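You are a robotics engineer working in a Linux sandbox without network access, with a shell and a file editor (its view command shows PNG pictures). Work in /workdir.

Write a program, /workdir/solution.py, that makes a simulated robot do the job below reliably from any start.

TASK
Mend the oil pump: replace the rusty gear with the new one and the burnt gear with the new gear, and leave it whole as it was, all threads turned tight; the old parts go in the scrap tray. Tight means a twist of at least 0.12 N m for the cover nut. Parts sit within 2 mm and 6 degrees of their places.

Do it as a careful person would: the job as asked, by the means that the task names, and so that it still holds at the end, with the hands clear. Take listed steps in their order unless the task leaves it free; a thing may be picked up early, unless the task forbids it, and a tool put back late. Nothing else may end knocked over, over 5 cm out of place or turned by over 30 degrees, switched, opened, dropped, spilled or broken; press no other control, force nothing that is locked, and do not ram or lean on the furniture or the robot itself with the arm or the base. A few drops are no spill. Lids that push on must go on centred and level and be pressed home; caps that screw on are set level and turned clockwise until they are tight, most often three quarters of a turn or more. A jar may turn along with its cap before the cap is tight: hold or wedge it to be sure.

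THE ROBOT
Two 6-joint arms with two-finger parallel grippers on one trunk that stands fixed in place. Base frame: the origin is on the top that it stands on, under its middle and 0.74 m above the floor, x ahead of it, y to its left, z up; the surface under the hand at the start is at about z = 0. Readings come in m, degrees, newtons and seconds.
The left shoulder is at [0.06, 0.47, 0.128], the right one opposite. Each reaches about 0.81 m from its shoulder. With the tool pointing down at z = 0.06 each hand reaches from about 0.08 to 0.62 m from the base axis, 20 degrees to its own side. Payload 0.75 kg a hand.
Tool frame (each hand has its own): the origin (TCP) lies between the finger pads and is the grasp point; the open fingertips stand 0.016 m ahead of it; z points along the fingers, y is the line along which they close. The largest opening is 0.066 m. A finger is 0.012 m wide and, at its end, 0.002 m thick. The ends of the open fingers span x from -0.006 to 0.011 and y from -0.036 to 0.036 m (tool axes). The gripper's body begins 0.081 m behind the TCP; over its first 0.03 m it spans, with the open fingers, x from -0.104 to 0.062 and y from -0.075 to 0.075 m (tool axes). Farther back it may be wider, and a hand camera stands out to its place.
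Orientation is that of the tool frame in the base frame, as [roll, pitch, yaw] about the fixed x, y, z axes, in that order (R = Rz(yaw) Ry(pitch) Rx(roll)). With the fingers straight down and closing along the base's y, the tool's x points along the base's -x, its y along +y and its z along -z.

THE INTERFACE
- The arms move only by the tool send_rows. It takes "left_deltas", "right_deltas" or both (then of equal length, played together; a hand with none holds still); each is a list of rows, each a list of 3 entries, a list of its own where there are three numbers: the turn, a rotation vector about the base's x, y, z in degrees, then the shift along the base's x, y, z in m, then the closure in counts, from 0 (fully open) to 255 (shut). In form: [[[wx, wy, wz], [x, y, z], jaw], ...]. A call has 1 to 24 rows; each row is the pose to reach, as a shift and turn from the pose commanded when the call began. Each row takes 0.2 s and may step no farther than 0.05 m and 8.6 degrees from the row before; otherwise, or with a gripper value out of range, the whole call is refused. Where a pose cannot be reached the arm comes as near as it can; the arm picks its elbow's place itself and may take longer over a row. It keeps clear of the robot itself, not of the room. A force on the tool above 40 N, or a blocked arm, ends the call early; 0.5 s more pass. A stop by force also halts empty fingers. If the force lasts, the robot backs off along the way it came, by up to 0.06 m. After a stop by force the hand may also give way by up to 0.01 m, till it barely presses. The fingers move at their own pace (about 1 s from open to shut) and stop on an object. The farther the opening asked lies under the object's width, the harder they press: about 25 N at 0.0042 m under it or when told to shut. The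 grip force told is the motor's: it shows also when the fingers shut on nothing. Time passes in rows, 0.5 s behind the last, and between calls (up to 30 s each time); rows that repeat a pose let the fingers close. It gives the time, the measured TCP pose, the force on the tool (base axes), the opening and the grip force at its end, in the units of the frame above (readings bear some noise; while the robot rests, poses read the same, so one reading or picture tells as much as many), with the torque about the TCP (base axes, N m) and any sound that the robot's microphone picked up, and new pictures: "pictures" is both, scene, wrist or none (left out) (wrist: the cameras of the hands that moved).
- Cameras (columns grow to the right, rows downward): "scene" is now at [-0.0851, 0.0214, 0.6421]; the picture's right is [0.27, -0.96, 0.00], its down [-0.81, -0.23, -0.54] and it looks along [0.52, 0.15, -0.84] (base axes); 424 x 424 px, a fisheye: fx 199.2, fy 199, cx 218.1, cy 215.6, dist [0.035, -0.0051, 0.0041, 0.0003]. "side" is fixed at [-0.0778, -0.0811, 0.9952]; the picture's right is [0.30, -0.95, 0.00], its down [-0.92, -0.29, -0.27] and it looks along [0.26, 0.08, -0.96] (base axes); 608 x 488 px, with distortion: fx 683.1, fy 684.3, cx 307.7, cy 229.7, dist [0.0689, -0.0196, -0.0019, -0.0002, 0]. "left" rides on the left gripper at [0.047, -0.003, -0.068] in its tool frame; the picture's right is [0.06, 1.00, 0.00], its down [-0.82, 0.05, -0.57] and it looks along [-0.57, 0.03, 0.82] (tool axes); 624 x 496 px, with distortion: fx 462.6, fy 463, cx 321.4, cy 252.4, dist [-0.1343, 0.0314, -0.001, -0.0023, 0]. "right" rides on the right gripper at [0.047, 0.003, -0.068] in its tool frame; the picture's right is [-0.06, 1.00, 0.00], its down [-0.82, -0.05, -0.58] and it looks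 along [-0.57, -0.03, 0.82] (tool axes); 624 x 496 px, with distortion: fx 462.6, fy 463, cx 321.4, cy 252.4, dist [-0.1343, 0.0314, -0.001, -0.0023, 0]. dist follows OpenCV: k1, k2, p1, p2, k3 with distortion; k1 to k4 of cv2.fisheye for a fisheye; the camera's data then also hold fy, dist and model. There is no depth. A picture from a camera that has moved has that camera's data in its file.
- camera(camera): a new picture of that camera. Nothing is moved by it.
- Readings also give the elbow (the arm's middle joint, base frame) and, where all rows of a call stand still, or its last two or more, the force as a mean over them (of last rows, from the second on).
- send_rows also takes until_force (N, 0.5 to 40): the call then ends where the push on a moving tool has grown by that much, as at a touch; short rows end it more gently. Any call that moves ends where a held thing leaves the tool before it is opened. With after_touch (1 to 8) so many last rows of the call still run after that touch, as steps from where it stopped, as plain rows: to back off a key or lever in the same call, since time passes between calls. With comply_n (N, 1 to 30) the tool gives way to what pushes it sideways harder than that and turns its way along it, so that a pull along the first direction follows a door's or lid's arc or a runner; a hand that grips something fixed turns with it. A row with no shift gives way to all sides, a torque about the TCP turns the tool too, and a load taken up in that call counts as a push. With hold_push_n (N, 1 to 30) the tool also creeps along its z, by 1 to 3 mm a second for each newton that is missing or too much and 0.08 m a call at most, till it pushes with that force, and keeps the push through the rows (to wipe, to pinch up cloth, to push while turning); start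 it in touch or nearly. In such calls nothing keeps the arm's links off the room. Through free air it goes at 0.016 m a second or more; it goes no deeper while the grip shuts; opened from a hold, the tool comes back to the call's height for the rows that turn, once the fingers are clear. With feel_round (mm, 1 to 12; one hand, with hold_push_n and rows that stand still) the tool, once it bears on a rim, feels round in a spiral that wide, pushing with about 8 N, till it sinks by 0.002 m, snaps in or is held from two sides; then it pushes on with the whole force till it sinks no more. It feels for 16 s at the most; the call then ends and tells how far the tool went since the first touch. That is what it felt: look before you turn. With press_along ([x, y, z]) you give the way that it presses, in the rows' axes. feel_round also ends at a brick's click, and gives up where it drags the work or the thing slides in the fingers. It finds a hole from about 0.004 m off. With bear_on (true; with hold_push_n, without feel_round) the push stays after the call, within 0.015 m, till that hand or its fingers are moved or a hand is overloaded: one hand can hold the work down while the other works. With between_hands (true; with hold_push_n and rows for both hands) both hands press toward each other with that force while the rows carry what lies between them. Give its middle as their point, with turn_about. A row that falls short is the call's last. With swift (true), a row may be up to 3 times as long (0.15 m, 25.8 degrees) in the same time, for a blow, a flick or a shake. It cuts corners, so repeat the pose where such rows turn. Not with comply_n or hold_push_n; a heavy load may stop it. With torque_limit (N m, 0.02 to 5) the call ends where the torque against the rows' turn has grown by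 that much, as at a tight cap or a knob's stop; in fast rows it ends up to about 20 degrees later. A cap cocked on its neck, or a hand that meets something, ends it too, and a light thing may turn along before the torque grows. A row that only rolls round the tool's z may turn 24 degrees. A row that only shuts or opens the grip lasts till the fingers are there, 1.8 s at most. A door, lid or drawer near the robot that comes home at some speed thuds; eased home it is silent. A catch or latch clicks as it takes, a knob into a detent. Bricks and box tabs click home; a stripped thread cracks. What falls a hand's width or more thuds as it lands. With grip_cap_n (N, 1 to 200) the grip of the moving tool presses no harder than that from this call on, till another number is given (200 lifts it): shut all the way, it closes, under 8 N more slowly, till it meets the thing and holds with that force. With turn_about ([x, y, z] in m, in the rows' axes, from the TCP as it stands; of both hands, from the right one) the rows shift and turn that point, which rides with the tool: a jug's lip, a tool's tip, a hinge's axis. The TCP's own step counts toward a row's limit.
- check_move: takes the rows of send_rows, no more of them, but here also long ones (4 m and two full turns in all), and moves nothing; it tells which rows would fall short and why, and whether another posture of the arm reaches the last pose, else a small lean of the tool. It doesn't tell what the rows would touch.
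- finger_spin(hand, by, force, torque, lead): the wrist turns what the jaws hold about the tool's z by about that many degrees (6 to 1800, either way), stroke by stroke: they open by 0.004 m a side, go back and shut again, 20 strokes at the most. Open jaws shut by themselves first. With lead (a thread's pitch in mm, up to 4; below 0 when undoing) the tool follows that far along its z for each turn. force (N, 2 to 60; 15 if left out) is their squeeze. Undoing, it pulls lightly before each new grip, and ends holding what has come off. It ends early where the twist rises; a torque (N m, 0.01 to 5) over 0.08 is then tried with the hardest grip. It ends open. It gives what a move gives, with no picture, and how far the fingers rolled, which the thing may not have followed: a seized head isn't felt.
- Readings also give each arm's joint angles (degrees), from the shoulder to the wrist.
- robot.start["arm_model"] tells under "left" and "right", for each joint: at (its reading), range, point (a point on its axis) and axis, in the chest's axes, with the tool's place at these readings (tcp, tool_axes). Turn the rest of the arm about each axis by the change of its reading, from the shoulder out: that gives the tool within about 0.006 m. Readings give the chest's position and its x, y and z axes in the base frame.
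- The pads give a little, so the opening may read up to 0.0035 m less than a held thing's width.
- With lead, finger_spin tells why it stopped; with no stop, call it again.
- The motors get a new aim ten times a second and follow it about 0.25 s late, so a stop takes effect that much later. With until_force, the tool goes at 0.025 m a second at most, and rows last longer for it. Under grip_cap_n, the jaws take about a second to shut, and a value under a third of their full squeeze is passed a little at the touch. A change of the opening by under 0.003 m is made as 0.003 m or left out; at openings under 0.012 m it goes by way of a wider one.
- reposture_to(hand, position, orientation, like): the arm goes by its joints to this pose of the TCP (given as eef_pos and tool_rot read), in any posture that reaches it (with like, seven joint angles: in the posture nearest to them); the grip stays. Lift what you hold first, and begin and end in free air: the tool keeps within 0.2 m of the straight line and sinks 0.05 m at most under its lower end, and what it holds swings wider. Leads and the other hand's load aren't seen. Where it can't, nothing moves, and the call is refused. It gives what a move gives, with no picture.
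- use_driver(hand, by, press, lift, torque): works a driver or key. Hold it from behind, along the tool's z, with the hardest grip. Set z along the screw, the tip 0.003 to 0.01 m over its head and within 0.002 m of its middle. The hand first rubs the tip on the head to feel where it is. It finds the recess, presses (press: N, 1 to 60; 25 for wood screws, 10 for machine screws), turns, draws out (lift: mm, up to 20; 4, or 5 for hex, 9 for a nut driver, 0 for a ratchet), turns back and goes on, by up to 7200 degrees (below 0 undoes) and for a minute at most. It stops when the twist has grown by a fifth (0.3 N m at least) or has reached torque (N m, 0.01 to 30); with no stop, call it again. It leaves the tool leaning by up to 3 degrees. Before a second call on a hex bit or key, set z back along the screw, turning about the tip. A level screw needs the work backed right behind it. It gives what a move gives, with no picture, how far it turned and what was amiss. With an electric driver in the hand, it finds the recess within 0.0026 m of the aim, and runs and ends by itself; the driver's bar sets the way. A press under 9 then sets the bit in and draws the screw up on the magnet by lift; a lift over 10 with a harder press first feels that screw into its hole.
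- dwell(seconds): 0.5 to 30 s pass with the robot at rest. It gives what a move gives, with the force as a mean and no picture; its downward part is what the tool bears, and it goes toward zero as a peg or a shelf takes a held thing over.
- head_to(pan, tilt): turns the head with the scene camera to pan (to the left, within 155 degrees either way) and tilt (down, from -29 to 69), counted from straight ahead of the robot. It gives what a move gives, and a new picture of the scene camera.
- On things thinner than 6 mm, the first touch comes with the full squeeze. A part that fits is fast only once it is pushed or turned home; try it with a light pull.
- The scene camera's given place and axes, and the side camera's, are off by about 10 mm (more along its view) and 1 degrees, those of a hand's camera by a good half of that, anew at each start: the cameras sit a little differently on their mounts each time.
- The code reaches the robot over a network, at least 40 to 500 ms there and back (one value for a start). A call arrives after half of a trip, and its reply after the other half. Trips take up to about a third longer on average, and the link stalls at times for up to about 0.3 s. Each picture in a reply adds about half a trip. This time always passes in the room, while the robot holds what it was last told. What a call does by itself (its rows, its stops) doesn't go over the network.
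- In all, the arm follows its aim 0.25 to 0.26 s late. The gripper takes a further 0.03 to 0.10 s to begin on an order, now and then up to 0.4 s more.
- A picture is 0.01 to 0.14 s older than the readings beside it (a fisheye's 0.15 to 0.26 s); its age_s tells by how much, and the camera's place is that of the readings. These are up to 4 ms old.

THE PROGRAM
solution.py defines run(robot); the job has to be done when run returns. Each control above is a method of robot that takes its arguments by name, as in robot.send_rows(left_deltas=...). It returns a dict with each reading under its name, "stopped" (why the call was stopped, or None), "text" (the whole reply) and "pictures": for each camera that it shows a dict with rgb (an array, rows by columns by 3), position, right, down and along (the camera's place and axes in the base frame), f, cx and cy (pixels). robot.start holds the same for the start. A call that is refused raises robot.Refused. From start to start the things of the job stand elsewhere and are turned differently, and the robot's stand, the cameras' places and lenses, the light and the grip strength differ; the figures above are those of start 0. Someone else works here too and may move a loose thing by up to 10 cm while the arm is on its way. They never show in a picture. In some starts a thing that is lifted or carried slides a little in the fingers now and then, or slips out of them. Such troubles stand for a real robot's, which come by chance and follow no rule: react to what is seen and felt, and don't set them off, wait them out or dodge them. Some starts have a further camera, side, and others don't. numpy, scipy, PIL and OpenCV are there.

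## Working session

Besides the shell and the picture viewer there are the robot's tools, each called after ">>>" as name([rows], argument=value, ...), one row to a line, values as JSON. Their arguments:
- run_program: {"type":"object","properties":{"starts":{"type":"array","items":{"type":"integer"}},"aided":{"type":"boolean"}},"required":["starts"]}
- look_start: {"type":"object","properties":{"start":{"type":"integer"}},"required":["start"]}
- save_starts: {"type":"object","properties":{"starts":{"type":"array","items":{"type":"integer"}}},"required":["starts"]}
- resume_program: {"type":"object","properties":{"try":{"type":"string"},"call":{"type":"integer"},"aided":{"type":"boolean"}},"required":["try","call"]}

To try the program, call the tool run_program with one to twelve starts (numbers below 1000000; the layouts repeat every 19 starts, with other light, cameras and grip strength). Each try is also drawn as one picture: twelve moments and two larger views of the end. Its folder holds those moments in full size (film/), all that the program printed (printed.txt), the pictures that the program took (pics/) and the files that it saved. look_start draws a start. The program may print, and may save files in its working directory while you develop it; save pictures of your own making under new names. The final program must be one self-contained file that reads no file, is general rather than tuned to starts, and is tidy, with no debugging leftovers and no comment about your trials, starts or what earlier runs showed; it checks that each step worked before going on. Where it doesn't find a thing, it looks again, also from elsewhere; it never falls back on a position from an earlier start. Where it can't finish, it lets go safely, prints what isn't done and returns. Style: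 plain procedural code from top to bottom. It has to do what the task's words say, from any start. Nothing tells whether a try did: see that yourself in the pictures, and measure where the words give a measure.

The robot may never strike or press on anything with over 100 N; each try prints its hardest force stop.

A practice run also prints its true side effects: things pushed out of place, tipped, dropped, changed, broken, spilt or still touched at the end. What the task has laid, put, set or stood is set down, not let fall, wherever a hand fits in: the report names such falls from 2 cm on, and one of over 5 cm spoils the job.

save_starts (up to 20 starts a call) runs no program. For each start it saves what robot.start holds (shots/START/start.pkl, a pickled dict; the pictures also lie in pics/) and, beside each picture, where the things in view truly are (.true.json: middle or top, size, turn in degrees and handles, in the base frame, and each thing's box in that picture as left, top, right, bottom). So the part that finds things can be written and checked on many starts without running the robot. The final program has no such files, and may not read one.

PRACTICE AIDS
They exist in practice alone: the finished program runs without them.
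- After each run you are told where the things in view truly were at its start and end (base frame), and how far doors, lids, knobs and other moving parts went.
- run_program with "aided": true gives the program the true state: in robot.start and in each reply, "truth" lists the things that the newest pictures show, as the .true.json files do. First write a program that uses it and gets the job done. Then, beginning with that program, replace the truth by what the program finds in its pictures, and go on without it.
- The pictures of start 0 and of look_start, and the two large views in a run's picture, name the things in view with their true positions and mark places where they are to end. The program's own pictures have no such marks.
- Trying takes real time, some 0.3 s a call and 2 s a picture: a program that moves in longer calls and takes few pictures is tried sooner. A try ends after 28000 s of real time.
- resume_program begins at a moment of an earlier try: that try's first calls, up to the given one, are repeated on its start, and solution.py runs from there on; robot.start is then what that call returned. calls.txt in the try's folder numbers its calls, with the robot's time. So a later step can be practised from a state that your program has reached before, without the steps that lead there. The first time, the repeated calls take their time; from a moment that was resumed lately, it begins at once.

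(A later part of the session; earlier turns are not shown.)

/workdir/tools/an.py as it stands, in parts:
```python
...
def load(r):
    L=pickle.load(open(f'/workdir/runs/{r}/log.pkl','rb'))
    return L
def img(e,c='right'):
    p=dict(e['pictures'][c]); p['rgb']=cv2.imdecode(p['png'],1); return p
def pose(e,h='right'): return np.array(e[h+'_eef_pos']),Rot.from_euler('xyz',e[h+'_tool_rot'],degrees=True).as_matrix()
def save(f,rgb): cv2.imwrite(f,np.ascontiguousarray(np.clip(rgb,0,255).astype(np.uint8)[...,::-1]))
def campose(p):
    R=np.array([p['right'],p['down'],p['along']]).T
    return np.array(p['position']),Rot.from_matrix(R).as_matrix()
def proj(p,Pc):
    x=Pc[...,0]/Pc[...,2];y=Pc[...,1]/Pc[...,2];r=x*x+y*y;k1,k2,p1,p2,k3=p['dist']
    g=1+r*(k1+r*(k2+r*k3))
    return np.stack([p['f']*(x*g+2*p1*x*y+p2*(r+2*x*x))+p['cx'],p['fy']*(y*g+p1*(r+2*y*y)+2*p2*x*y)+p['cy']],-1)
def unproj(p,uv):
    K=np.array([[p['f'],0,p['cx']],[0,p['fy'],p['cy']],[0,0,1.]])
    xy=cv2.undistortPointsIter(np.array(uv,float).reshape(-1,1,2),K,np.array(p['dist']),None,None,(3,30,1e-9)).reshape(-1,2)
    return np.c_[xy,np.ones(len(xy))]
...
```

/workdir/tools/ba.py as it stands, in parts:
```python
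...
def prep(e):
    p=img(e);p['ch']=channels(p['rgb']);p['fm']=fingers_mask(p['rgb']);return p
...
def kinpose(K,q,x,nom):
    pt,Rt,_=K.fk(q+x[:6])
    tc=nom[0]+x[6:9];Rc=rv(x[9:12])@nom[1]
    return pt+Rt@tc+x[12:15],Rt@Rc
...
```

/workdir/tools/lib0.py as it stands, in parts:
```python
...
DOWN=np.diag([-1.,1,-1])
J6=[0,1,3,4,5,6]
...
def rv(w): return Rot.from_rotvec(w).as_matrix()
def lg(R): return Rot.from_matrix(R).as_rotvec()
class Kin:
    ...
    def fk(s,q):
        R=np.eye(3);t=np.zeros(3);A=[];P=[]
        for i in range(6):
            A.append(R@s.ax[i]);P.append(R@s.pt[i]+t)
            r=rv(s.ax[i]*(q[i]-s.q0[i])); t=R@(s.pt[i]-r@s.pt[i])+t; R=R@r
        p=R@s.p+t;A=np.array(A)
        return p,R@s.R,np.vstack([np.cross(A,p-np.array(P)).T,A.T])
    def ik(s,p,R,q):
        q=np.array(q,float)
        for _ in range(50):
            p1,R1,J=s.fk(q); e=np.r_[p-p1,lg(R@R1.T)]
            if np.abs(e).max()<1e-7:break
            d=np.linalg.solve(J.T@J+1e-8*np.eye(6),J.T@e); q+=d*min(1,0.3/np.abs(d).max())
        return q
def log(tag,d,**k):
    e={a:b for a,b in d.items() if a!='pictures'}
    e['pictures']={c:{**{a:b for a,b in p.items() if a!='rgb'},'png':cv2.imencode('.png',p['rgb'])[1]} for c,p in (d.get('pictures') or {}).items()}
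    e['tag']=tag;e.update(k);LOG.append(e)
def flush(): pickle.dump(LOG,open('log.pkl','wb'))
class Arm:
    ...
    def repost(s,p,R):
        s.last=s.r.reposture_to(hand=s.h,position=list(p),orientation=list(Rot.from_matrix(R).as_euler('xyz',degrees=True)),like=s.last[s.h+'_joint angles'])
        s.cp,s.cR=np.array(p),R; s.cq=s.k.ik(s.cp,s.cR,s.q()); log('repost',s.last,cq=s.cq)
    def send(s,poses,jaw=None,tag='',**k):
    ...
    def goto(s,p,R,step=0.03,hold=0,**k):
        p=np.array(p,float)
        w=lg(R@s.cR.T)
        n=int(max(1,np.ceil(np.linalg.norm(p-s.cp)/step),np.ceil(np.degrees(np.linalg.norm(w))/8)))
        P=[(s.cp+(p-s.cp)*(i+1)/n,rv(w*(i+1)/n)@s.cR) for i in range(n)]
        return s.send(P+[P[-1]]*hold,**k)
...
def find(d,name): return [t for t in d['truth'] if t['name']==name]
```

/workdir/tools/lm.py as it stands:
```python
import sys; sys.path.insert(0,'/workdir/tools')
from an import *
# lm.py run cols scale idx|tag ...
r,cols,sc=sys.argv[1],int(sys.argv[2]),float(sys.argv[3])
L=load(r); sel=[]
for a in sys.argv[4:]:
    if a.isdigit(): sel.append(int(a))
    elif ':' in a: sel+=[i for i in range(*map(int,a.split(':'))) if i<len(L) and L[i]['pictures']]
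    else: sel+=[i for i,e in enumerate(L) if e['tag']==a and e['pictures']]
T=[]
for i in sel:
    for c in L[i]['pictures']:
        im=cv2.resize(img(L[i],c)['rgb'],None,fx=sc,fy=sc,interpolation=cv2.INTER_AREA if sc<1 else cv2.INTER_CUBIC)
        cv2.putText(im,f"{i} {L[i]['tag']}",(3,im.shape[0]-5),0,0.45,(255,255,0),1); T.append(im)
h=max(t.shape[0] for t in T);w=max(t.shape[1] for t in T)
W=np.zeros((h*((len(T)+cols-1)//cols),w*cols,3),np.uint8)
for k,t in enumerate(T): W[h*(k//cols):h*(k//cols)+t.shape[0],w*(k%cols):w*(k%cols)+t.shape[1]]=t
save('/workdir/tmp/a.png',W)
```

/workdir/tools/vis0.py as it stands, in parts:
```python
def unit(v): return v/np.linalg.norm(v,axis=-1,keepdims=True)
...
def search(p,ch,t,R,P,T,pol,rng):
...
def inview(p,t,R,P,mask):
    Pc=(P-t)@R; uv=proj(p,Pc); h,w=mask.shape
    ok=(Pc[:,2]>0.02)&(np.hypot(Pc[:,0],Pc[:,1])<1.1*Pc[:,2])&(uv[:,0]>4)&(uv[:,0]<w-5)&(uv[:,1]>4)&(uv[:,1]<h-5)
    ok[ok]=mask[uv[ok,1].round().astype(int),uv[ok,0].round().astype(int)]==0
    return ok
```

```bash
cd /workdir; cat > tools/kin1.py <<'E'
import sys; sys.path.insert(0,'/workdir/tools')
from ba import *
VV,m=pickle.load(open('tmp/V2.pkl','rb'))
for r in ['004_start2','004_start5']:
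    L=load(r);K=Kin(L[0],'right');V=[v for v in VV if v['run']==r]
    pt,Rt=pose(L[0]);t,R=campose(L[0]['pictures']['right']);nom=(Rt.T@(t-pt),Rt.T@R)
    def res(x,V):
        o=[]
        for v in V:
            t,R=kinpose(K,v['q'],x,nom)
            # error of the point seen at the TCP
            u=-nom[1].T@nom[0]
            o.append(np.r_[(v['t']+v['c']+v['R']@u-t-R@u)*1000,np.degrees(lg(v['R']@R.T))])
        return np.array(o)
    W=[v for v in V if v['tag'] in('orbit','home')]
    x=least_squares(lambda x:np.r_[(res(x,W)*[1,1,1,3,3,3]).ravel(),x[:6]/.03,x[6:9]/.005,x[9:12]/.01,x[12:]/.002],np.zeros(15)).x
    print(np.degrees(x[:6]),x[6:9]*1000,np.degrees(x[9:12]),x[12:]*1000)
    E=res(x,V)
    for v,e in zip(V,E):
        J=K.fk(v['q']+x[:6])[2]
        dq=np.degrees(np.linalg.solve(J,np.r_[e[:3]/1000,np.radians(e[3:])]))
        if r=='004_start2' or v['tag']=='orbit':print(v['tag'],e,'dq',dq,'%.2f'%v['g'], '%.2f'%np.degrees(v['q'][int(v['tag'][1])]) if v['tag'][1].isdigit() else '')
E
python tools/kin1.py
```

```text
[-1.37 -0.49  0.53  4.87 -1.2  -0.21] [-7.39  1.56 -2.18] [ 0.48 -0.72 -0.04] [-1.94 -4.42 -0.54]
jaw [-0.27  0.01 -0.08 -0.09  0.06 -0.02] dq [ 0.02  0.06 -0.08  0.03  0.12  0.05] 0.99 
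jaw [-0.32  0.25 -0.11 -0.11  0.06 -0.03] dq [ 0.04  0.13 -0.18  0.03  0.17  0.08] 0.97 
jaw [-0.46  0.2  -0.03 -0.1   0.05  0.  ] dq [ 0.05  0.1  -0.14  0.02  0.15  0.07] 0.98 
jaw [-0.32  0.15 -0.14 -0.09  0.09 -0.03] dq [ 0.02  0.1  -0.13  0.06  0.14  0.05] 0.97 
jaw [-0.37  0.19 -0.05 -0.03  0.06 -0.01] dq [ 0.03  0.05 -0.07  0.04  0.06  0.04] 0.98 
orbit [-0.37 -0.25 -0.53  0.01 -0.03  0.07] dq [ 0.04 -0.18  0.43 -0.02 -0.26 -0.06] 0.98 
orbit [ 0.    0.1   0.16 -0.01 -0.03 -0.  ] dq [ 0.02  0.01 -0.06 -0.04  0.04  0.03] 0.92 
orbit [ 0.02 -0.09  0.32  0.11 -0.06 -0.02] dq [-0.   -0.11  0.12  0.01 -0.13 -0.02] 0.97 
orbit [-0.15 -0.02 -0.93 -0.22  0.02 -0.07] dq [ 0.03  0.17 -0.11 -0.04  0.16  0.11] 0.99 
orbit [-0.05 -0.11  0.12 -0.05 -0.05 -0.03] dq [ 0.03 -0.01 -0.01 -0.07  0.05  0.07] 0.94 
orbit [ 0.57 -0.18  0.34  0.17  0.02  0.02] dq [-0.11 -0.07  0.08  0.11 -0.09 -0.19] 0.98 
orbit [-0.55  0.1   0.02  0.01  0.01  0.03] dq [ 0.06 -0.01  0.02  0.01 -0.01  0.03] 0.98 
orbit [ 0.06 -0.13 -0.12 -0.07 -0.1   0.04] dq [ 0.03  0.01  0.01 -0.12  0.01  0.03] 0.94 
orbit [ 0.21 -0.06  0.02  0.12 -0.08 -0.07] dq [-0.02 -0.12  0.19 -0.01 -0.22 -0.02] 0.92 
orbit [-0.    0.35  0.14 -0.11  0.05  0.04] dq [ 0.01  0.14 -0.24  0.01  0.21 -0.02] 0.96 
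orbit [ 0.29 -0.03  0.02  0.   -0.11 -0.01] dq [ 0.01 -0.02  0.02 -0.11 -0.05  0.04] 0.95 
orbit [-0.17 -0.15 -0.26 -0.02  0.08 -0.04] dq [-0.02 -0.02  0.1   0.07 -0.03  0.02] 0.98 
orbit [-0.06  0.01  0.3   0.1  -0.01 -0.03] dq [-0.01 -0.08  0.05  0.03 -0.07  0.01] 0.93 
orbit [ 0.22 -0.01  0.32 -0.03 -0.04 -0.1 ] dq [-0.    0.   -0.07 -0.05  0.07  0.12] 0.96 
orbit [-0.31 -0.22 -0.49  0.02  0.03  0.05] dq [ 0.02 -0.1   0.28  0.02 -0.18 -0.03] 0.97 
orbit [ 0.14 -0.11 -0.05  0.2   0.16  0.02] dq [-0.12 -0.07  0.14  0.24 -0.14 -0.17] 0.96 
orbit [ 0.46 -0.21  0.43  0.04  0.13 -0.05] dq [-0.12 -0.01 -0.07  0.14  0.1  -0.1 ] 0.98 
orbit [-0.45 -0.16 -0.18 -0.12 -0.04  0.02] dq [ 0.07  0.02  0.01 -0.06  0.08  0.05] 0.95 
orbit [ 0.11 -0.14 -0.29  0.14  0.12 -0.01] dq [-0.09 -0.09  0.21  0.17 -0.19 -0.09] 0.99 
orbit [-0.03  0.03  0.69  0.1  -0.3   0.04] dq [ 0.1  -0.19  0.17 -0.23 -0.2   0.09] 0.94 
orbit [-0.34  0.11 -0.22 -0.03 -0.03 -0.04] dq [ 0.06  0.03 -0.01 -0.04  0.02  0.11] 1.00 
home [-0.1   0.09  0.03 -0.09 -0.   -0.02] dq [ 0.03  0.07 -0.12 -0.03  0.13  0.06] 0.98 
j0 [-0.11  0.02  0.11 -0.03  0.02 -0.01] dq [ 0.01  0.01 -0.04  0.    0.06  0.03] 0.96 72.16
j0 [ 0.1   0.02 -0.02 -0.06  0.08 -0.05] dq [-0.04  0.06 -0.1   0.06  0.11  0.01] 0.96 72.54
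j0 [ 0.28 -0.03 -0.09 -0.07  0.09 -0.04] dq [-0.06  0.08 -0.1   0.06  0.12 -0.02] 0.96 72.45
j0 [-0.11  0.16  0.15 -0.06 -0.03 -0.06] dq [ 0.04  0.05 -0.11 -0.05  0.1   0.12] 0.96 72.06
j0 [-0.29  0.14 -0.05 -0.04 -0.02 -0.06] dq [ 0.05  0.03 -0.04 -0.04  0.03  0.12] 0.94 71.72
j0 [-0.11  0.   -0.09  0.02 -0.02  0.03] dq [ 0.02 -0.02  0.05 -0.01 -0.06 -0.02] 0.93 71.57
j0 [-0.16  0.05 -0.1  -0.07  0.    0.01] dq [ 0.03  0.05 -0.06 -0.02  0.07  0.03] 0.95 71.56
j0 [-0.06  0.01  0.15  0.01 -0.06 -0.04] dq [ 0.03 -0.03  0.01 -0.05 -0.02  0.08] 0.95 71.87
j1 [ 0.08 -0.03  0.02  0.02  0.01 -0.02] dq [-0.02 -0.01  0.01  0.02 -0.01  0.  ] 0.94 24.99
j1 [-0.04 -0.07 -0.09 -0.03  0.04 -0.05] dq [-0.01  0.02 -0.01  0.03  0.03  0.03] 0.92 25.55
j1 [-0.1  -0.09 -0.03 -0.01  0.01 -0.04] dq [ 0.01 -0.01  0.03  0.   -0.    0.04] 0.93 25.60
j1 [-0.01 -0.1  -0.06 -0.05  0.   -0.02] dq [ 0.    0.02 -0.02 -0.01  0.05  0.03] 0.93 25.55
j1 [ 0.05 -0.02  0.24 -0.07 -0.04 -0.08] dq [ 0.02  0.02 -0.09 -0.06  0.11  0.12] 0.93 25.28
j1 [-0.12 -0.08  0.26 -0.07  0.02 -0.05] dq [ 0.01  0.01 -0.07 -0.01  0.12  0.08] 0.93 24.83
j1 [-0.11 -0.2   0.15 -0.02 -0.02 -0.05] dq [ 0.02 -0.05  0.04 -0.03  0.01  0.08] 0.95 24.83
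j1 [-0.16  0.05 -0.03 -0.01  0.04 -0.04] dq [ 0.01  0.01 -0.01  0.04  0.01  0.04] 0.95 24.76
j2 [-0.01 -0.1  -0.2   0.    0.04 -0.07] dq [-0.02 -0.01  0.06  0.04 -0.04  0.04] 0.94 75.76
j2 [-0.12  0.26 -0.01 -0.09  0.05 -0.01] dq [ 0.02  0.11 -0.18  0.02  0.16  0.03] 0.93 76.51
j2 [-0.1  -0.07 -0.18 -0.07  0.   -0.09] dq [ 0.02  0.03 -0.01 -0.02  0.04  0.11] 0.94 76.22
j2 [-0.17  0.07 -0.15 -0.05  0.01 -0.08] dq [ 0.02  0.04 -0.03 -0.01  0.03  0.11] 0.95 75.38
j2 [-0.15 -0.23  0.14 -0.02 -0.01  0.03] dq [ 0.02 -0.05  0.04 -0.02  0.02 -0.01] 0.94 74.70
j2 [-0.14 -0.17 -0.13 -0.02  0.01  0.01] dq [ 0.01 -0.02  0.06  0.   -0.01 -0.  ] 0.94 73.90
j2 [-0.15 -0.04 -0.1  -0.04 -0.02  0.  ] dq [ 0.03  0.01  0.01 -0.03  0.01  0.03] 0.94 74.54
j2 [ 0.06 -0.06 -0.06 -0.09 -0.03 -0.03] dq [ 0.01  0.04 -0.06 -0.06  0.08  0.06] 0.95 75.20
j3 [-0.09 -0.18  0.05 -0.1  -0.06 -0.01] dq [ 0.04  0.01 -0.03 -0.09  0.09  0.07] 0.95 0.63
j3 [-0.03  0.01 -0.04 -0.01  0.02 -0.03] dq [-0.    0.01 -0.01  0.02  0.02  0.03] 0.95 1.66
j3 [-0.24  0.14 -0.09 -0.1  -0.02 -0.  ] dq [ 0.06  0.08 -0.11 -0.06  0.11  0.08] 0.93 1.24
j3 [-0.23 -0.09  0.11 -0.09  0.04 -0.04] dq [ 0.02  0.03 -0.07  0.    0.13  0.07] 0.94 0.28
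j3 [ 0.03 -0.02  0.04 -0.    0.01 -0.03] dq [-0.01 -0.   -0.    0.01  0.01  0.03] 0.95 -0.72
j3 [-0.44 -0.08 -0.02 -0.01 -0.1  -0.  ] dq [ 0.09 -0.06  0.09 -0.1  -0.06  0.1 ] 0.97 -1.68
j3 [-0.11 -0.1  -0.03 -0.03 -0.09  0.01] dq [ 0.05 -0.03  0.05 -0.09 -0.03  0.05] 0.96 -1.13
j3 [-0.21  0.08  0.17  0.01 -0.02 -0.06] dq [ 0.03 -0.02  0.   -0.02 -0.01  0.09] 0.93 0.05
j4 [-0.17 -0.14 -0.01 -0.01  0.05 -0.07] dq [-0.   -0.02  0.04  0.04  0.01  0.06] 0.93 81.71
j4 [-0.22 -0.06 -0.01 -0.01 -0.   -0.06] dq [ 0.02 -0.03  0.04 -0.   -0.02  0.08] 0.95 82.54
j4 [-0.04 -0.1   0.06 -0.06 -0.02 -0.07] dq [ 0.01  0.   -0.02 -0.03  0.06  0.09] 0.96 82.09
j4 [-0.1   0.01  0.07 -0.04 -0.02 -0.05] dq [ 0.03  0.01 -0.03 -0.03  0.04  0.09] 0.93 81.32
j4 [-0.    0.04 -0.04 -0.05 -0.05 -0.01] dq [ 0.03  0.03 -0.04 -0.07  0.04  0.05] 0.94 80.21
j4 [ 0.01 -0.12 -0.05 -0.04 -0.03  0.03] dq [ 0.01 -0.    0.01 -0.04  0.02 -0.02] 0.94 79.58
j4 [-0.03 -0.11  0.08 -0.04 -0.05  0.03] dq [ 0.03 -0.01 -0.   -0.07  0.03  0.02] 0.95 79.72
j4 [-0.07 -0.17  0.29 -0.03 -0.02 -0.03] dq [ 0.01 -0.03 -0.01 -0.03  0.06  0.05] 0.93 80.63
j5 [-0.03 -0.17  0.19 -0.05 -0.04 -0.06] dq [ 0.02 -0.02 -0.01 -0.06  0.06  0.1 ] 0.94 72.48
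j5 [ 0.02  0.1  -0.08 -0.07  0.04  0.04] dq [-0.    0.08 -0.12  0.01  0.12 -0.03] 0.95 73.49
j5 [ 0.3  -0.01 -0.17 -0.03  0.04 -0.05] dq [-0.05  0.05 -0.05  0.03  0.04  0.01] 0.94 73.04
j5 [ 0.22  0.01 -0.19 -0.04  0.01 -0.02] dq [-0.02  0.05 -0.05 -0.01  0.04 -0.  ] 0.92 72.20
j5 [ 0.04  0.1   0.09 -0.07 -0.03 -0.07] dq [ 0.02  0.06 -0.11 -0.06  0.1   0.12] 0.95 71.25
j5 [-0.01  0.15  0.21 -0.08  0.03  0.02] dq [ 0.01  0.08 -0.17 -0.    0.18  0.  ] 0.93 70.07
j5 [-0.24  0.06 -0.07 -0.03 -0.06 -0.01] dq [ 0.06  0.    0.01 -0.07 -0.01  0.08] 0.95 70.84
j5 [-0.26  0.04 -0.08 -0.04  0.05 -0.04] dq [ 0.02  0.03 -0.03  0.04  0.05  0.05] 0.94 71.67
[ 0.09  0.48 -0.47 -1.72  2.09 -3.12] [ 1.25 -9.22 -4.69] [-0.2  -0.24 -0.25] [2.68 1.25 0.32]
orbit [-0.38 -0.09  0.23 -0.12 -0.    0.09] dq [ 0.06  0.04 -0.1  -0.04  0.17 -0.04] 1.00 
orbit [ 0.17  0.16  0.34  0.01 -0.08  0.03] dq [ 0.02 -0.01 -0.05 -0.07  0.02  0.01] 0.97 
orbit [ 0.26 -0.09 -0.27 -0.01  0.03  0.05] dq [-0.05  0.04 -0.    0.04 -0.   -0.11] 0.96 
orbit [ 0.37 -0.2   0.15 -0.02  0.15 -0.22] dq [-0.12  0.03 -0.07  0.14  0.1   0.09] 0.93 
orbit [-0.21  0.07  0.31 -0.01 -0.19 -0.01] dq [ 0.11 -0.05  0.02 -0.18 -0.02  0.17] 0.90 
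orbit [ 0.2   0.23 -0.17 -0.05 -0.03 -0.  ] dq [ 0.01  0.08 -0.09 -0.05  0.03  0.04] 0.95 
orbit [-0.09 -0.44 -0.2   0.08  0.11 -0.01] dq [-0.07 -0.11  0.19  0.13 -0.13 -0.07] 0.96 
orbit [-0.02  0.14  0.08 -0.03  0.   -0.04] dq [ 0.01  0.04 -0.07 -0.    0.06  0.05] 0.95 
orbit [-0.03  0.17 -0.16 -0.08  0.1  -0.  ] dq [-0.    0.12 -0.13  0.04  0.13  0.02] 0.93 
orbit [ 0.21 -0.25 -0.58 -0.01  0.15  0.04] dq [-0.11  0.03  0.07  0.13 -0.05 -0.17] 0.96 
orbit [-0.21 -0.15  0.15  0.01 -0.03  0.01] dq [ 0.03 -0.06  0.06 -0.02 -0.02  0.02] 0.95 
orbit [-0.05  0.45  0.21  0.02 -0.13 -0.04] dq [ 0.07  0.02 -0.09 -0.08 -0.01  0.12] 0.99 
orbit [-0.12 -0.07 -0.07 -0.02 -0.01  0.05] dq [ 0.02 -0.02  0.03 -0.02 -0.01 -0.03] 0.97 
orbit [ 0.1  -0.11  0.12 -0.05 -0.   -0.01] dq [-0.01  0.01 -0.04 -0.02  0.07  0.01] 0.94 
orbit [-0.43  0.07 -0.17 -0.05 -0.12  0.05] dq [ 0.11 -0.02  0.07 -0.11 -0.04  0.08] 0.95 
orbit [ 0.02  0.31 -0.54  0.05  0.07  0.03] dq [-0.02  0.06  0.01  0.08 -0.08 -0.06] 0.89 
orbit [0.92 0.01 0.69 0.04 0.21 0.09] dq [-0.2   0.07 -0.25  0.2   0.22 -0.37] 0.86 
orbit [ 0.01 -0.09 -0.04  0.03  0.04 -0.03] dq [-0.03 -0.02  0.03  0.04 -0.03  0.  ] 0.91 
orbit [-0.16  0.35  0.09 -0.05 -0.08 -0.  ] dq [ 0.08  0.05 -0.09 -0.09  0.04  0.09] 0.96 
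orbit [-0.09  0.09  0.19 -0.09 -0.13  0.06] dq [ 0.09  0.01 -0.05 -0.16  0.07  0.07] 0.83 
orbit [ 0.1  -0.19 -0.22  0.06  0.1  -0.03] dq [-0.07 -0.04  0.08  0.11 -0.09 -0.04] 0.91 
```

```bash
cd /workdir
cat tools/lib0.py > solution.py; cat >> solution.py <<'E'
def run(robot):
    log('start',robot.start)
    rng=np.random.default_rng(0)
    A=Arm(robot,'right'); L=Arm(robot,'left')
    c=np.array(find(robot.start,'pump cover')[0]['centre'])
    L.goto([0.3,0.35,0.3],DOWN)
    A.goto(c+[-0.03,0,0.2],DOWN)
    A.repost(c+[-0.04,0,0.08],DOWN)
    q0=A.cq.copy()
    def sq(Q,tag): A.send([A.k.fk(q)[:2] for q in Q],tag=tag)
    u=np.radians([.6,2.5,1.5,1.2,-1.2,1.2])
    for name,n,amp in (('rep1',1,1),('rep4',4,1),('rep10',10,1),('big2',2,2.5)):
        for k in range(8):
            sq([q0-amp*u*rng.uniform(.95,1.05,6)],'back')
            sq([q0-amp*u*(1-(i+1)/n) for i in range(n)],name)
        sq([q0],'rest')
    d=np.radians([.25,.9,.5,.35,-.35,.45])
    for name,per,a0,a1,n in (('dith1',1,3,0,23),('dith2',2,2.2,0,11),('dith1b',1,6,1,23),('dith3',3,2,.5,7)):
        for k in range(8):
            sq([q0-u*rng.uniform(-1,1,6)],'back')
            Q=[q0+d*a*(-1)**i for i,a in enumerate(np.linspace(a0,a1,n)) for _ in range(per)]+[q0]
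            sq(Q,name)
    p,R=A.k.fk(q0)[:2]
    for k in range(2):
        A.goto(p+[0,0,.025],R,tag='back')
        A.goto(p+[0,0,.012],R,tag='back')
        for i in range(12): A.goto(A.cp-[0,0,.001],R,tag='desc')
    flush()
E
```

```text
(no output)
```

>>> run_program(starts=[2,7], aided=true)

```text
start 2: the program crashed; ended at 66 s after 55 calls; force stops 0; side effects: none; picture: runs/005_start2/film.png
truly, at the start (base frame, m): new gear middle [0.267, -0.372, 0.026], turned -173.0 degrees; new gear middle [0.379, -0.22, 0.026], turned -47.0 degrees; pump cover middle [0.236, -0.02, 0.061], turned -90.0 degrees; cover nut middle [0.2, 0.027, 0.063], turned -90.0 degrees; cover nut middle [0.2, -0.067, 0.063], turned -90.0 degrees; cover nut middle [0.272, -0.02, 0.063], turned -90.0 degrees; scrap tray top [0.193, 0.185, 0.004], turned -69.0 degrees; leaflet middle [0.483, 0.081, 0.133], turned -91.0 degrees; scrap tray middle [0.193, 0.185, 0.014], turned -69.0 degrees; gear rack middle [0.295, -0.24, 0.01], turned -90.0 degrees; spanner middle [0.5, -0.42, 0.004], turned -30.0 degrees
truly, at the end (base frame, m): new gear middle [0.267, -0.372, 0.026], turned -173.0 degrees; new gear middle [0.379, -0.22, 0.026], turned -47.0 degrees; pump cover middle [0.236, -0.02, 0.061], turned -90.0 degrees; cover nut middle [0.2, 0.027, 0.063], turned -90.0 degrees; cover nut middle [0.2, -0.067, 0.063], turned -90.0 degrees; cover nut middle [0.272, -0.02, 0.063], turned -90.0 degrees; scrap tray top [0.193, 0.185, 0.004], turned -69.0 degrees; scrap tray middle [0.193, 0.185, 0.014], turned -69.0 degrees; gear rack middle [0.295, -0.24, 0.01], turned -90.0 degrees; leaflet middle [0.483, 0.081, 0.133], turned -91.0 degrees
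Traceback (most recent call last):
  File "solution.py", line 81, in run
    sq([q0-amp*u*rng.uniform(.95,1.05,6)],'back')
    ~~^^^^^^^^^^^^^^^^^^^^^^^^^^^^^^^^^^^^^^^^^^^
  File "solution.py", line 77, in sq
    def sq(Q,tag): A.send([A.k.fk(q)[:2] for q in Q],tag=tag)
                   ~~~~~~^^^^^^^^^^^^^^^^^^^^^^^^^^^^^^^^^^^^
  File "solution.py", line 52, in send
    s.last=s.r.send_rows(**{s.h+'_deltas':rows},**kk)
           ~~~~~~~~~~~~~^^^^^^^^^^^^^^^^^^^^^^^^^^^^^
Refused: row 1 steps farther than a row can; nothing moved

start 7: the program crashed; ended at 82 s after 55 calls; force stops 0; side effects: none; picture: runs/005_start7/film.png
truly, at the start (base frame, m): new gear middle [0.169, -0.224, 0.026], turned -173.0 degrees; new gear middle [0.529, -0.205, 0.026], turned 162.0 degrees; pump cover middle [0.286, -0.02, 0.061], turned -90.0 degrees; cover nut middle [0.25, 0.027, 0.063], turned -90.0 degrees; cover nut middle [0.25, -0.067, 0.063], turned -90.0 degrees; cover nut middle [0.322, -0.02, 0.063], turned -90.0 degrees; scrap tray top [0.259, 0.198, 0.004], turned -55.0 degrees; leaflet middle [0.538, 0.065, 0.133], turned -79.0 degrees; scrap tray middle [0.259, 0.198, 0.014], turned -55.0 degrees; gear rack middle [0.345, -0.24, 0.01], turned -90.0 degrees
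truly, at the end (base frame, m): new gear middle [0.169, -0.224, 0.026], turned -173.0 degrees; new gear middle [0.529, -0.205, 0.026], turned 162.0 degrees; pump cover middle [0.286, -0.02, 0.061], turned -90.0 degrees; cover nut middle [0.25, 0.027, 0.063], turned -90.0 degrees; cover nut middle [0.25, -0.067, 0.063], turned -90.0 degrees; cover nut middle [0.322, -0.02, 0.063], turned -90.0 degrees; scrap tray top [0.259, 0.198, 0.004], turned -55.0 degrees; scrap tray middle [0.259, 0.198, 0.014], turned -55.0 degrees; gear rack middle [0.345, -0.24, 0.01], turned -90.0 degrees; leaflet middle [0.538, 0.065, 0.133], turned -79.0 degrees
Traceback (most recent call last):
  File "solution.py", line 81, in run
    sq([q0-amp*u*rng.uniform(.95,1.05,6)],'back')
    ~~^^^^^^^^^^^^^^^^^^^^^^^^^^^^^^^^^^^^^^^^^^^
  File "solution.py", line 77, in sq
    def sq(Q,tag): A.send([A.k.fk(q)[:2] for q in Q],tag=tag)
                   ~~~~~~^^^^^^^^^^^^^^^^^^^^^^^^^^^^^^^^^^^^
  File "solution.py", line 52, in send
    s.last=s.r.send_rows(**{s.h+'_deltas':rows},**kk)
           ~~~~~~~~~~~~~^^^^^^^^^^^^^^^^^^^^^^^^^^^^^
Refused: row 1 steps farther than a row can; nothing moved
```

```bash
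cd /workdir; sed -i "s/('big2',2,2.5)/('big2',2,2.0)/; s/sq(\[q0-amp\*u\*rng.uniform(.95,1.05,6)\],'back')/sq([q0-amp*u*.5,q0-amp*u*rng.uniform(.95,1.05,6)],'back')/; s/'dith1b',1,6,1,23/'dith1b',1,2,0.5,23/; s/'dith1',1,3,0,23/'dith1',1,2.2,0,23/; s/sq(\[q0-u\*rng.uniform(-1,1,6)\],'back')/sq([q0-u*rng.uniform(-.7,.7,6)],'back')/" solution.py
python - <<'E'
s=open('/workdir/solution.py').read()
s=s.replace("def run(robot):","def run(robot):\n    try: main(robot)\n    finally: flush()\ndef main(robot):")
open('/workdir/solution.py','w').write(s)
E
```

```text
(no output)
```

>>> run_program(starts=[2,7], aided=true)

```text
start 2: the program ran to its end; ended at 302 s after 163 calls; force stops 0; side effects: none; picture: runs/006_start2/film.png
truly, at the start (base frame, m): new gear middle [0.267, -0.372, 0.026], turned -173.0 degrees; new gear middle [0.379, -0.22, 0.026], turned -47.0 degrees; pump cover middle [0.236, -0.02, 0.061], turned -90.0 degrees; cover nut middle [0.2, 0.027, 0.063], turned -90.0 degrees; cover nut middle [0.2, -0.067, 0.063], turned -90.0 degrees; cover nut middle [0.272, -0.02, 0.063], turned -90.0 degrees; scrap tray top [0.193, 0.185, 0.004], turned -69.0 degrees; leaflet middle [0.483, 0.081, 0.133], turned -91.0 degrees; scrap tray middle [0.193, 0.185, 0.014], turned -69.0 degrees; gear rack middle [0.295, -0.24, 0.01], turned -90.0 degrees; spanner middle [0.5, -0.42, 0.004], turned -30.0 degrees
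truly, at the end (base frame, m): new gear middle [0.267, -0.372, 0.026], turned -173.0 degrees; new gear middle [0.379, -0.22, 0.026], turned -47.0 degrees; pump cover middle [0.236, -0.02, 0.061], turned -90.0 degrees; cover nut middle [0.2, 0.027, 0.063], turned -90.0 degrees; cover nut middle [0.2, -0.067, 0.063], turned -90.0 degrees; cover nut middle [0.272, -0.02, 0.063], turned -90.0 degrees; scrap tray top [0.193, 0.185, 0.004], turned -69.0 degrees; scrap tray middle [0.193, 0.185, 0.014], turned -69.0 degrees; gear rack middle [0.295, -0.24, 0.01], turned -90.0 degrees; leaflet middle [0.483, 0.081, 0.133], turned -91.0 degrees

start 7: the program ran to its end; ended at 352 s after 163 calls; force stops 0; side effects: none; picture: runs/006_start7/film.png
truly, at the start (base frame, m): new gear middle [0.169, -0.224, 0.026], turned -173.0 degrees; new gear middle [0.529, -0.205, 0.026], turned 162.0 degrees; pump cover middle [0.286, -0.02, 0.061], turned -90.0 degrees; cover nut middle [0.25, 0.027, 0.063], turned -90.0 degrees; cover nut middle [0.25, -0.067, 0.063], turned -90.0 degrees; cover nut middle [0.322, -0.02, 0.063], turned -90.0 degrees; scrap tray top [0.259, 0.198, 0.004], turned -55.0 degrees; leaflet middle [0.538, 0.065, 0.133], turned -79.0 degrees; scrap tray middle [0.259, 0.198, 0.014], turned -55.0 degrees; gear rack middle [0.345, -0.24, 0.01], turned -90.0 degrees
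truly, at the end (base frame, m): new gear middle [0.169, -0.224, 0.026], turned -173.0 degrees; new gear middle [0.529, -0.205, 0.026], turned 162.0 degrees; pump cover middle [0.286, -0.02, 0.061], turned -90.0 degrees; cover nut middle [0.25, 0.027, 0.063], turned -90.0 degrees; cover nut middle [0.25, -0.067, 0.063], turned -90.0 degrees; cover nut middle [0.322, -0.02, 0.063], turned -90.0 degrees; scrap tray top [0.259, 0.198, 0.004], turned -55.0 degrees; scrap tray middle [0.259, 0.198, 0.014], turned -55.0 degrees; gear rack middle [0.345, -0.24, 0.01], turned -90.0 degrees; leaflet middle [0.538, 0.065, 0.133], turned -79.0 degrees
```

```bash
cd /workdir; python - <<'E'
import sys; sys.path.insert(0,'tools')
from an import *
for r in ['006_start2','006_start7']:
    L=load(r);K=Kin(L[0],'right')
    D={}
    for e in L[3:]:
        q=K.ik(*pose(e),np.radians(e['right_joint angles'])[J6])
        D.setdefault(e['tag'],[]).append(np.r_[np.degrees(e['cq']-q),(pose(e)[0]-K.fk(e['cq'])[0])*1000])
    for k,v in D.items():
        if k=='desc': print(np.array(v)[:,6:].T.round(1))
        elif k not in('back','rest','repost'): print(k,np.mean(v,0),'sd',np.std(v,0))
E
```

```text
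rep1 [ 0.1  -0.17 -0.21  0.26 -0.11  0.14  1.25 -1.69 -2.5 ] sd [0.05 0.05 0.09 0.08 0.07 0.1  0.34 0.23 0.37]
rep4 [ 0.06 -0.23 -0.26  0.24 -0.08  0.05  0.85 -1.64 -3.2 ] sd [0.06 0.07 0.15 0.08 0.14 0.08 0.36 0.22 0.4 ]
rep10 [ 0.17 -0.18 -0.36  0.12  0.08  0.15  1.34 -1.66 -3.34] sd [0.04 0.13 0.09 0.09 0.08 0.14 0.34 0.13 0.94]
big2 [ 0.12 -0.2  -0.06  0.17 -0.28  0.2   1.14 -1.59 -1.95] sd [0.08 0.14 0.21 0.11 0.12 0.13 0.48 0.66 0.49]
dith1 [  0.02  -1.04  -0.46  -0.03  -0.     0.04  -0.5   -1.75 -10.85] sd [0.03 0.1  0.12 0.04 0.13 0.06 0.28 0.5  0.69]
dith2 [  0.03  -1.06  -0.38   0.06  -0.13   0.01  -0.11  -1.97 -10.59] sd [0.04 0.12 0.19 0.06 0.11 0.09 0.44 0.65 0.54]
dith1b [ -0.02  -1.    -0.5   -0.     0.03  -0.08  -0.72  -1.74 -10.71] sd [0.03 0.11 0.1  0.07 0.09 0.07 0.23 0.37 0.99]
dith3 [ -0.    -1.07  -0.45   0.02   0.05  -0.04  -0.41  -1.54 -11.09] sd [0.11 0.08 0.12 0.09 0.12 0.25 0.65 0.29 0.67]
[[ -1.1  -1.   -1.   -1.   -1.2  -0.8  -1.   -1.   -1.   -1.2  -1.3  -1.3  -0.8  -0.7  -0.7  -0.8  -0.8  -0.8  -0.8  -0.6  -0.9  -0.9  -1.   -1. ]
 [ -0.1  -0.1  -0.2  -0.2  -0.4  -0.3  -0.2  -0.4  -0.6  -0.8  -0.9  -1.   -0.2  -0.6  -0.2  -0.5  -0.5  -0.4  -0.4  -0.5  -0.7  -0.7  -1.   -1.1]
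 [-10.6  -9.9  -9.8  -9.3  -8.6  -8.6  -8.3  -8.4  -8.1  -8.2  -8.9  -7.9  -9.7  -9.4  -9.5  -9.1  -8.5  -8.7  -7.8  -7.6  -7.5  -7.6  -7.9  -8.1]]
rep1 [ 0.21 -0.47  0.    0.17  0.02  0.26  2.28 -0.76 -3.97] sd [0.22 0.16 0.24 0.07 0.15 0.31 1.44 1.2  0.89]
rep4 [ 0.16 -0.34 -0.06  0.13 -0.12  0.2   1.5  -1.24 -3.19] sd [0.08 0.15 0.2  0.08 0.2  0.13 0.6  0.5  0.71]
rep10 [ 0.11 -0.35 -0.21  0.19 -0.03  0.04  1.15 -1.45 -4.07] sd [0.07 0.17 0.21 0.05 0.18 0.13 0.57 0.67 1.44]
big2 [ 0.06 -0.26 -0.12  0.27 -0.2   0.15  0.86 -1.6  -2.82] sd [0.23 0.43 0.68 0.13 0.35 0.24 1.5  1.96 1.01]
dith1 [ -0.02  -1.02  -0.34   0.09  -0.07  -0.01  -0.44  -1.39 -10.41] sd [0.11 0.11 0.17 0.05 0.2  0.12 1.   0.39 1.01]
dith2 [ -0.01  -1.1   -0.53   0.07  -0.05  -0.05  -0.71  -2.09 -12.09] sd [0.15 0.19 0.28 0.06 0.21 0.13 1.34 0.8  1.06]
dith1b [  0.    -1.13  -0.51   0.04  -0.09  -0.04  -0.72  -2.15 -12.19] sd [0.13 0.12 0.34 0.06 0.25 0.15 0.94 0.9  1.42]
dith3 [  0.06  -1.02  -0.8   -0.11   0.17   0.05  -0.87  -2.42 -12.79] sd [0.16 0.18 0.27 0.08 0.24 0.17 1.18 0.95 1.49]
[[ -0.1   0.1   0.1   0.2   0.4   0.3   0.5   0.1   0.2   0.2   0.2   0.1   0.    0.    0.1  -0.1  -0.2   0.    0.   -0.2  -0.3  -0.3  -0.1  -0.1]
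 [ -1.3  -0.9  -1.   -0.7  -0.3  -0.4   0.3  -1.   -0.7  -0.8  -0.7  -0.4  -0.4  -0.5  -0.1  -0.6  -0.8  -0.5  -0.8  -0.9  -0.6  -0.7  -0.7  -0.7]
 [-12.  -11.1 -10.2  -9.   -8.2  -7.3  -6.6  -8.4  -8.6  -7.7  -7.3  -7.  -10.5  -9.8  -8.9  -9.5  -9.3  -8.7  -8.6  -8.6  -8.2  -7.4  -7.9  -7.9]]
```

```bash
cd /workdir; python - <<'E'
import sys; sys.path.insert(0,'tools')
from an import *
T=[]
for r,i in (('004_start2',8),('004_start2',6),('004_start5',5)):
    L=load(r); im=img(L[i])['rgb']; print(L[i]['right_finger_gap'])
    T.append(255*(im/255.)**0.5)
save('tmp/a.png',np.hstack(T))
E
```

```text
0.066
0.0221
0.033
```

View /workdir/tmp/a.png

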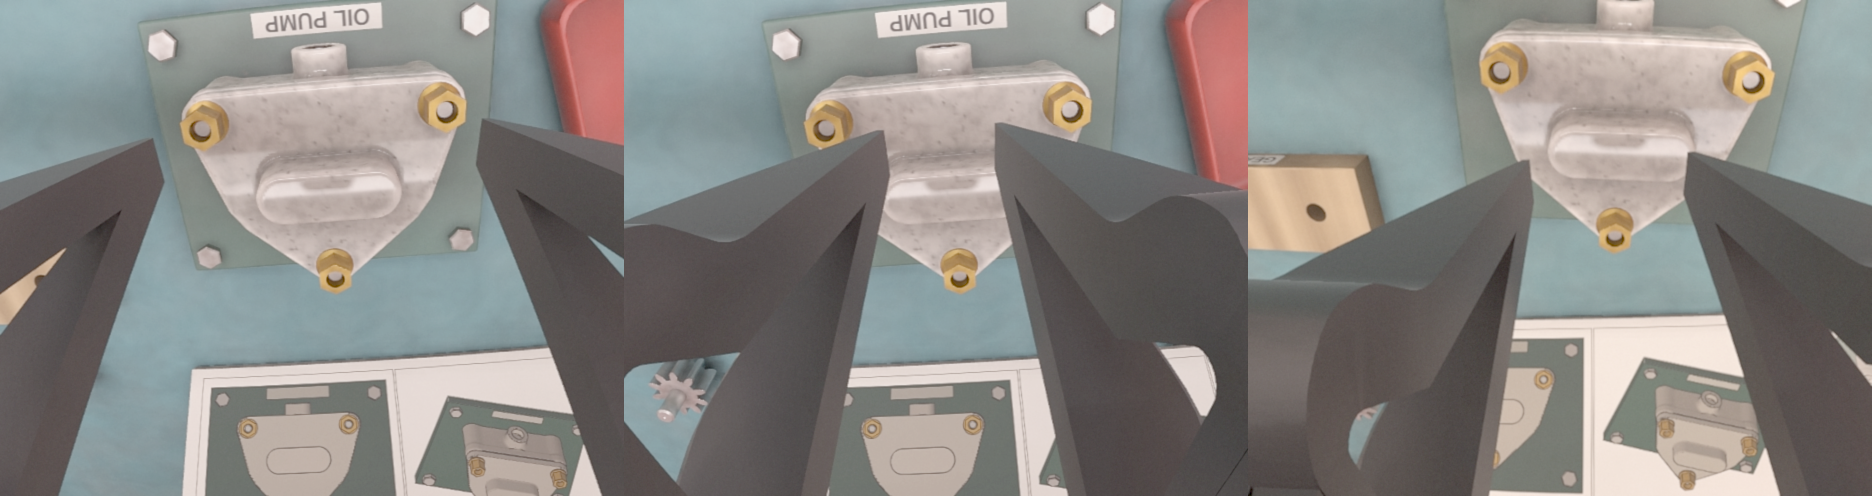

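```bash
cd /workdir; cat > tools/fing.py <<'E'
import sys; sys.path.insert(0,'/workdir/tools')
from ba import *
VV,m=pickle.load(open('tmp/V2.pkl','rb'))
CAL={};LL={}
for r in ['004_start2','004_start5']:
    L=LL[r]=load(r);K=Kin(L[0],'right');V=[v for v in VV if v['run']==r]
    pt,Rt=pose(L[0]);t,R=campose(L[0]['pictures']['right']);nom=(Rt.T@(t-pt),Rt.T@R)
    def res(x,V):
        o=[]
        for v in V:
            t,R=kinpose(K,v['q'],x,nom);u=-nom[1].T@nom[0]
            o.append(np.r_[(v['t']+v['c']+v['R']@u-t-R@u)*1000,np.degrees(lg(v['R']@R.T))])
        return np.array(o)
    W=[v for v in V if v['tag'] in('orbit','home')]
    x=least_squares(lambda x:np.r_[(res(x,W)*[1,1,1,3,3,3]).ravel(),x[:6]/.03,x[6:9]/.005,x[9:12]/.01,x[12:]/.002],np.zeros(15)).x
    CAL[r]=(nom[0]+x[6:9],rv(x[9:12])@nom[1]); print(CAL[r][0]*1000,nom[0]*1000)
t,R=CAL['004_start2'];p=img(LL['004_start2'][8])
obs={(66,-1):[(154,140),(163,182),(60,490),(0,177)],(66,1):[(483,119),(477,163),(605,490),(624,145)],(22.1,-1):[(259,131),(265,176),(197,490),(20,220)],(22.1,1):[(372,123),(371,168),(455,490),(600,184)]}
def fp(F,gap,s): return np.c_[F[:,0],s*(F[:,1]+gap/2),F[:,2]]/1000
def lines(F,gap,s):
    A,B,C,D=fp(F,gap,s); return [(D,A),(A,B),(B,C)]
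def f(x):
    F=x.reshape(4,3);o=[]
    for (g,s),uv in obs.items():
        P=(fp(F,g,s)-t)@R;u=unproj(p,uv)
        o+=list(((P[:2]/P[:2,2:]-u[:2])[:,:2]*460).ravel())
        for a,b in((2,1),(3,0)):o.append(460*unit(np.cross(P[a],P[b]))@u[a])
    return np.r_[o,F[2,2]+30,F[3,2]+10]
F=least_squares(f,np.array([[6,0,16],[-6,0,16],[-12,0,-30],[10,20,-10.]]).ravel());print(F.fun);F=F.x.reshape(4,3);print(F)
PP={r:[(prep(LL[r][i]),LL[r][i]['right_finger_gap']*1000) for i in (4,5,6,7,8,15,21)] for r in LL}
def samples(F,g):
    P=[];T=[]
    for s in(-1,1):
        for (a,b),n in zip(lines(F,g,s),(14,6,20)):
            u=np.linspace(.15,.85,n)[:,None] if n==6 else np.linspace(.04,.96,n)[:,None]
            P.append(a+u*(b-a));T.append(np.tile(unit(b-a)*s,(n,1)))
    return np.vstack(P),np.vstack(T)
X=np.r_[F.ravel(),np.zeros(12)]
def cam(X,k,r): d=X[12+6*k:18+6*k];return CAL[r][0]+d[:3]/1000,rv(np.radians(d[3:]))@CAL[r][1]
for rng in(16,10,6,3,3):
    O=[]
    for k,r in enumerate(LL):
        for p,g in PP[r]:
            t,R=cam(X,k,r);P,T=samples(X[:12].reshape(4,3),g)
            ok=np.flatnonzero(inview(p,t,R,P,np.zeros((496,624))))
            q,n,w=search(p,p['ch']['v'],t,R,P[ok],T[ok],-1,rng);s=w>.15;O.append((k,r,p,g,ok[s],q[s],n[s]))
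    def f(X):
        o=[]
        for k,r,p,g,ok,q,n in O:
            t,R=cam(X,k,r);o.append(np.einsum('ij,ij->i',proj(p,(samples(X[:12].reshape(4,3),g)[0][ok]-t)@R)-q,n))
        return np.r_[np.concatenate(o),X[8]+30,X[11]+10,X[12:]*np.tile([3,3,.2,3,3,.3],2),(X[2]+X[5]-32)*3]
    s=least_squares(f,X,loss='soft_l1',f_scale=.5);X=s.x;print(rng,len(s.fun),np.median(np.abs(s.fun)))
print(X[:12].reshape(4,3));print(X[12:].reshape(2,6))
E
python tools/fing.py
```

```text
[ 40.78   4.03 -70.88] [ 48.18   2.46 -68.69]
[ 47.38  -6.28 -73.46] [ 46.13   2.94 -68.78]
[-2.28 -3.28 -0.9  -1.72  2.48 -3.23 -2.51  1.03 -1.52  2.31  4.18  3.14 -1.71 -1.4  -1.12 -1.63  3.6   7.26 -0.36  0.73 -0.34  1.23  1.36  3.94  0.    0.  ]
[[  7.87   0.39  17.85]
 [ -1.38   0.06  16.38]
 [-22.06   6.98 -30.  ]
 [ 14.03  11.23 -10.  ]]
16 1115 0.16660106019703824
10 1105 0.15380684352026283
6 1089 0.1457443187731865
3 1087 0.14254380887161025
3 1086 0.14125307102382578
[[  8.8    0.01  16.17]
 [ -1.42  -0.14  15.83]
 [-18.16   4.6  -30.  ]
 [ 13.6   13.35 -10.  ]]
[[-0.01  0.44 -0.79  0.16  0.04  0.45]
 [ 0.01  0.2   0.43  0.11 -0.04 -0.09]]
```

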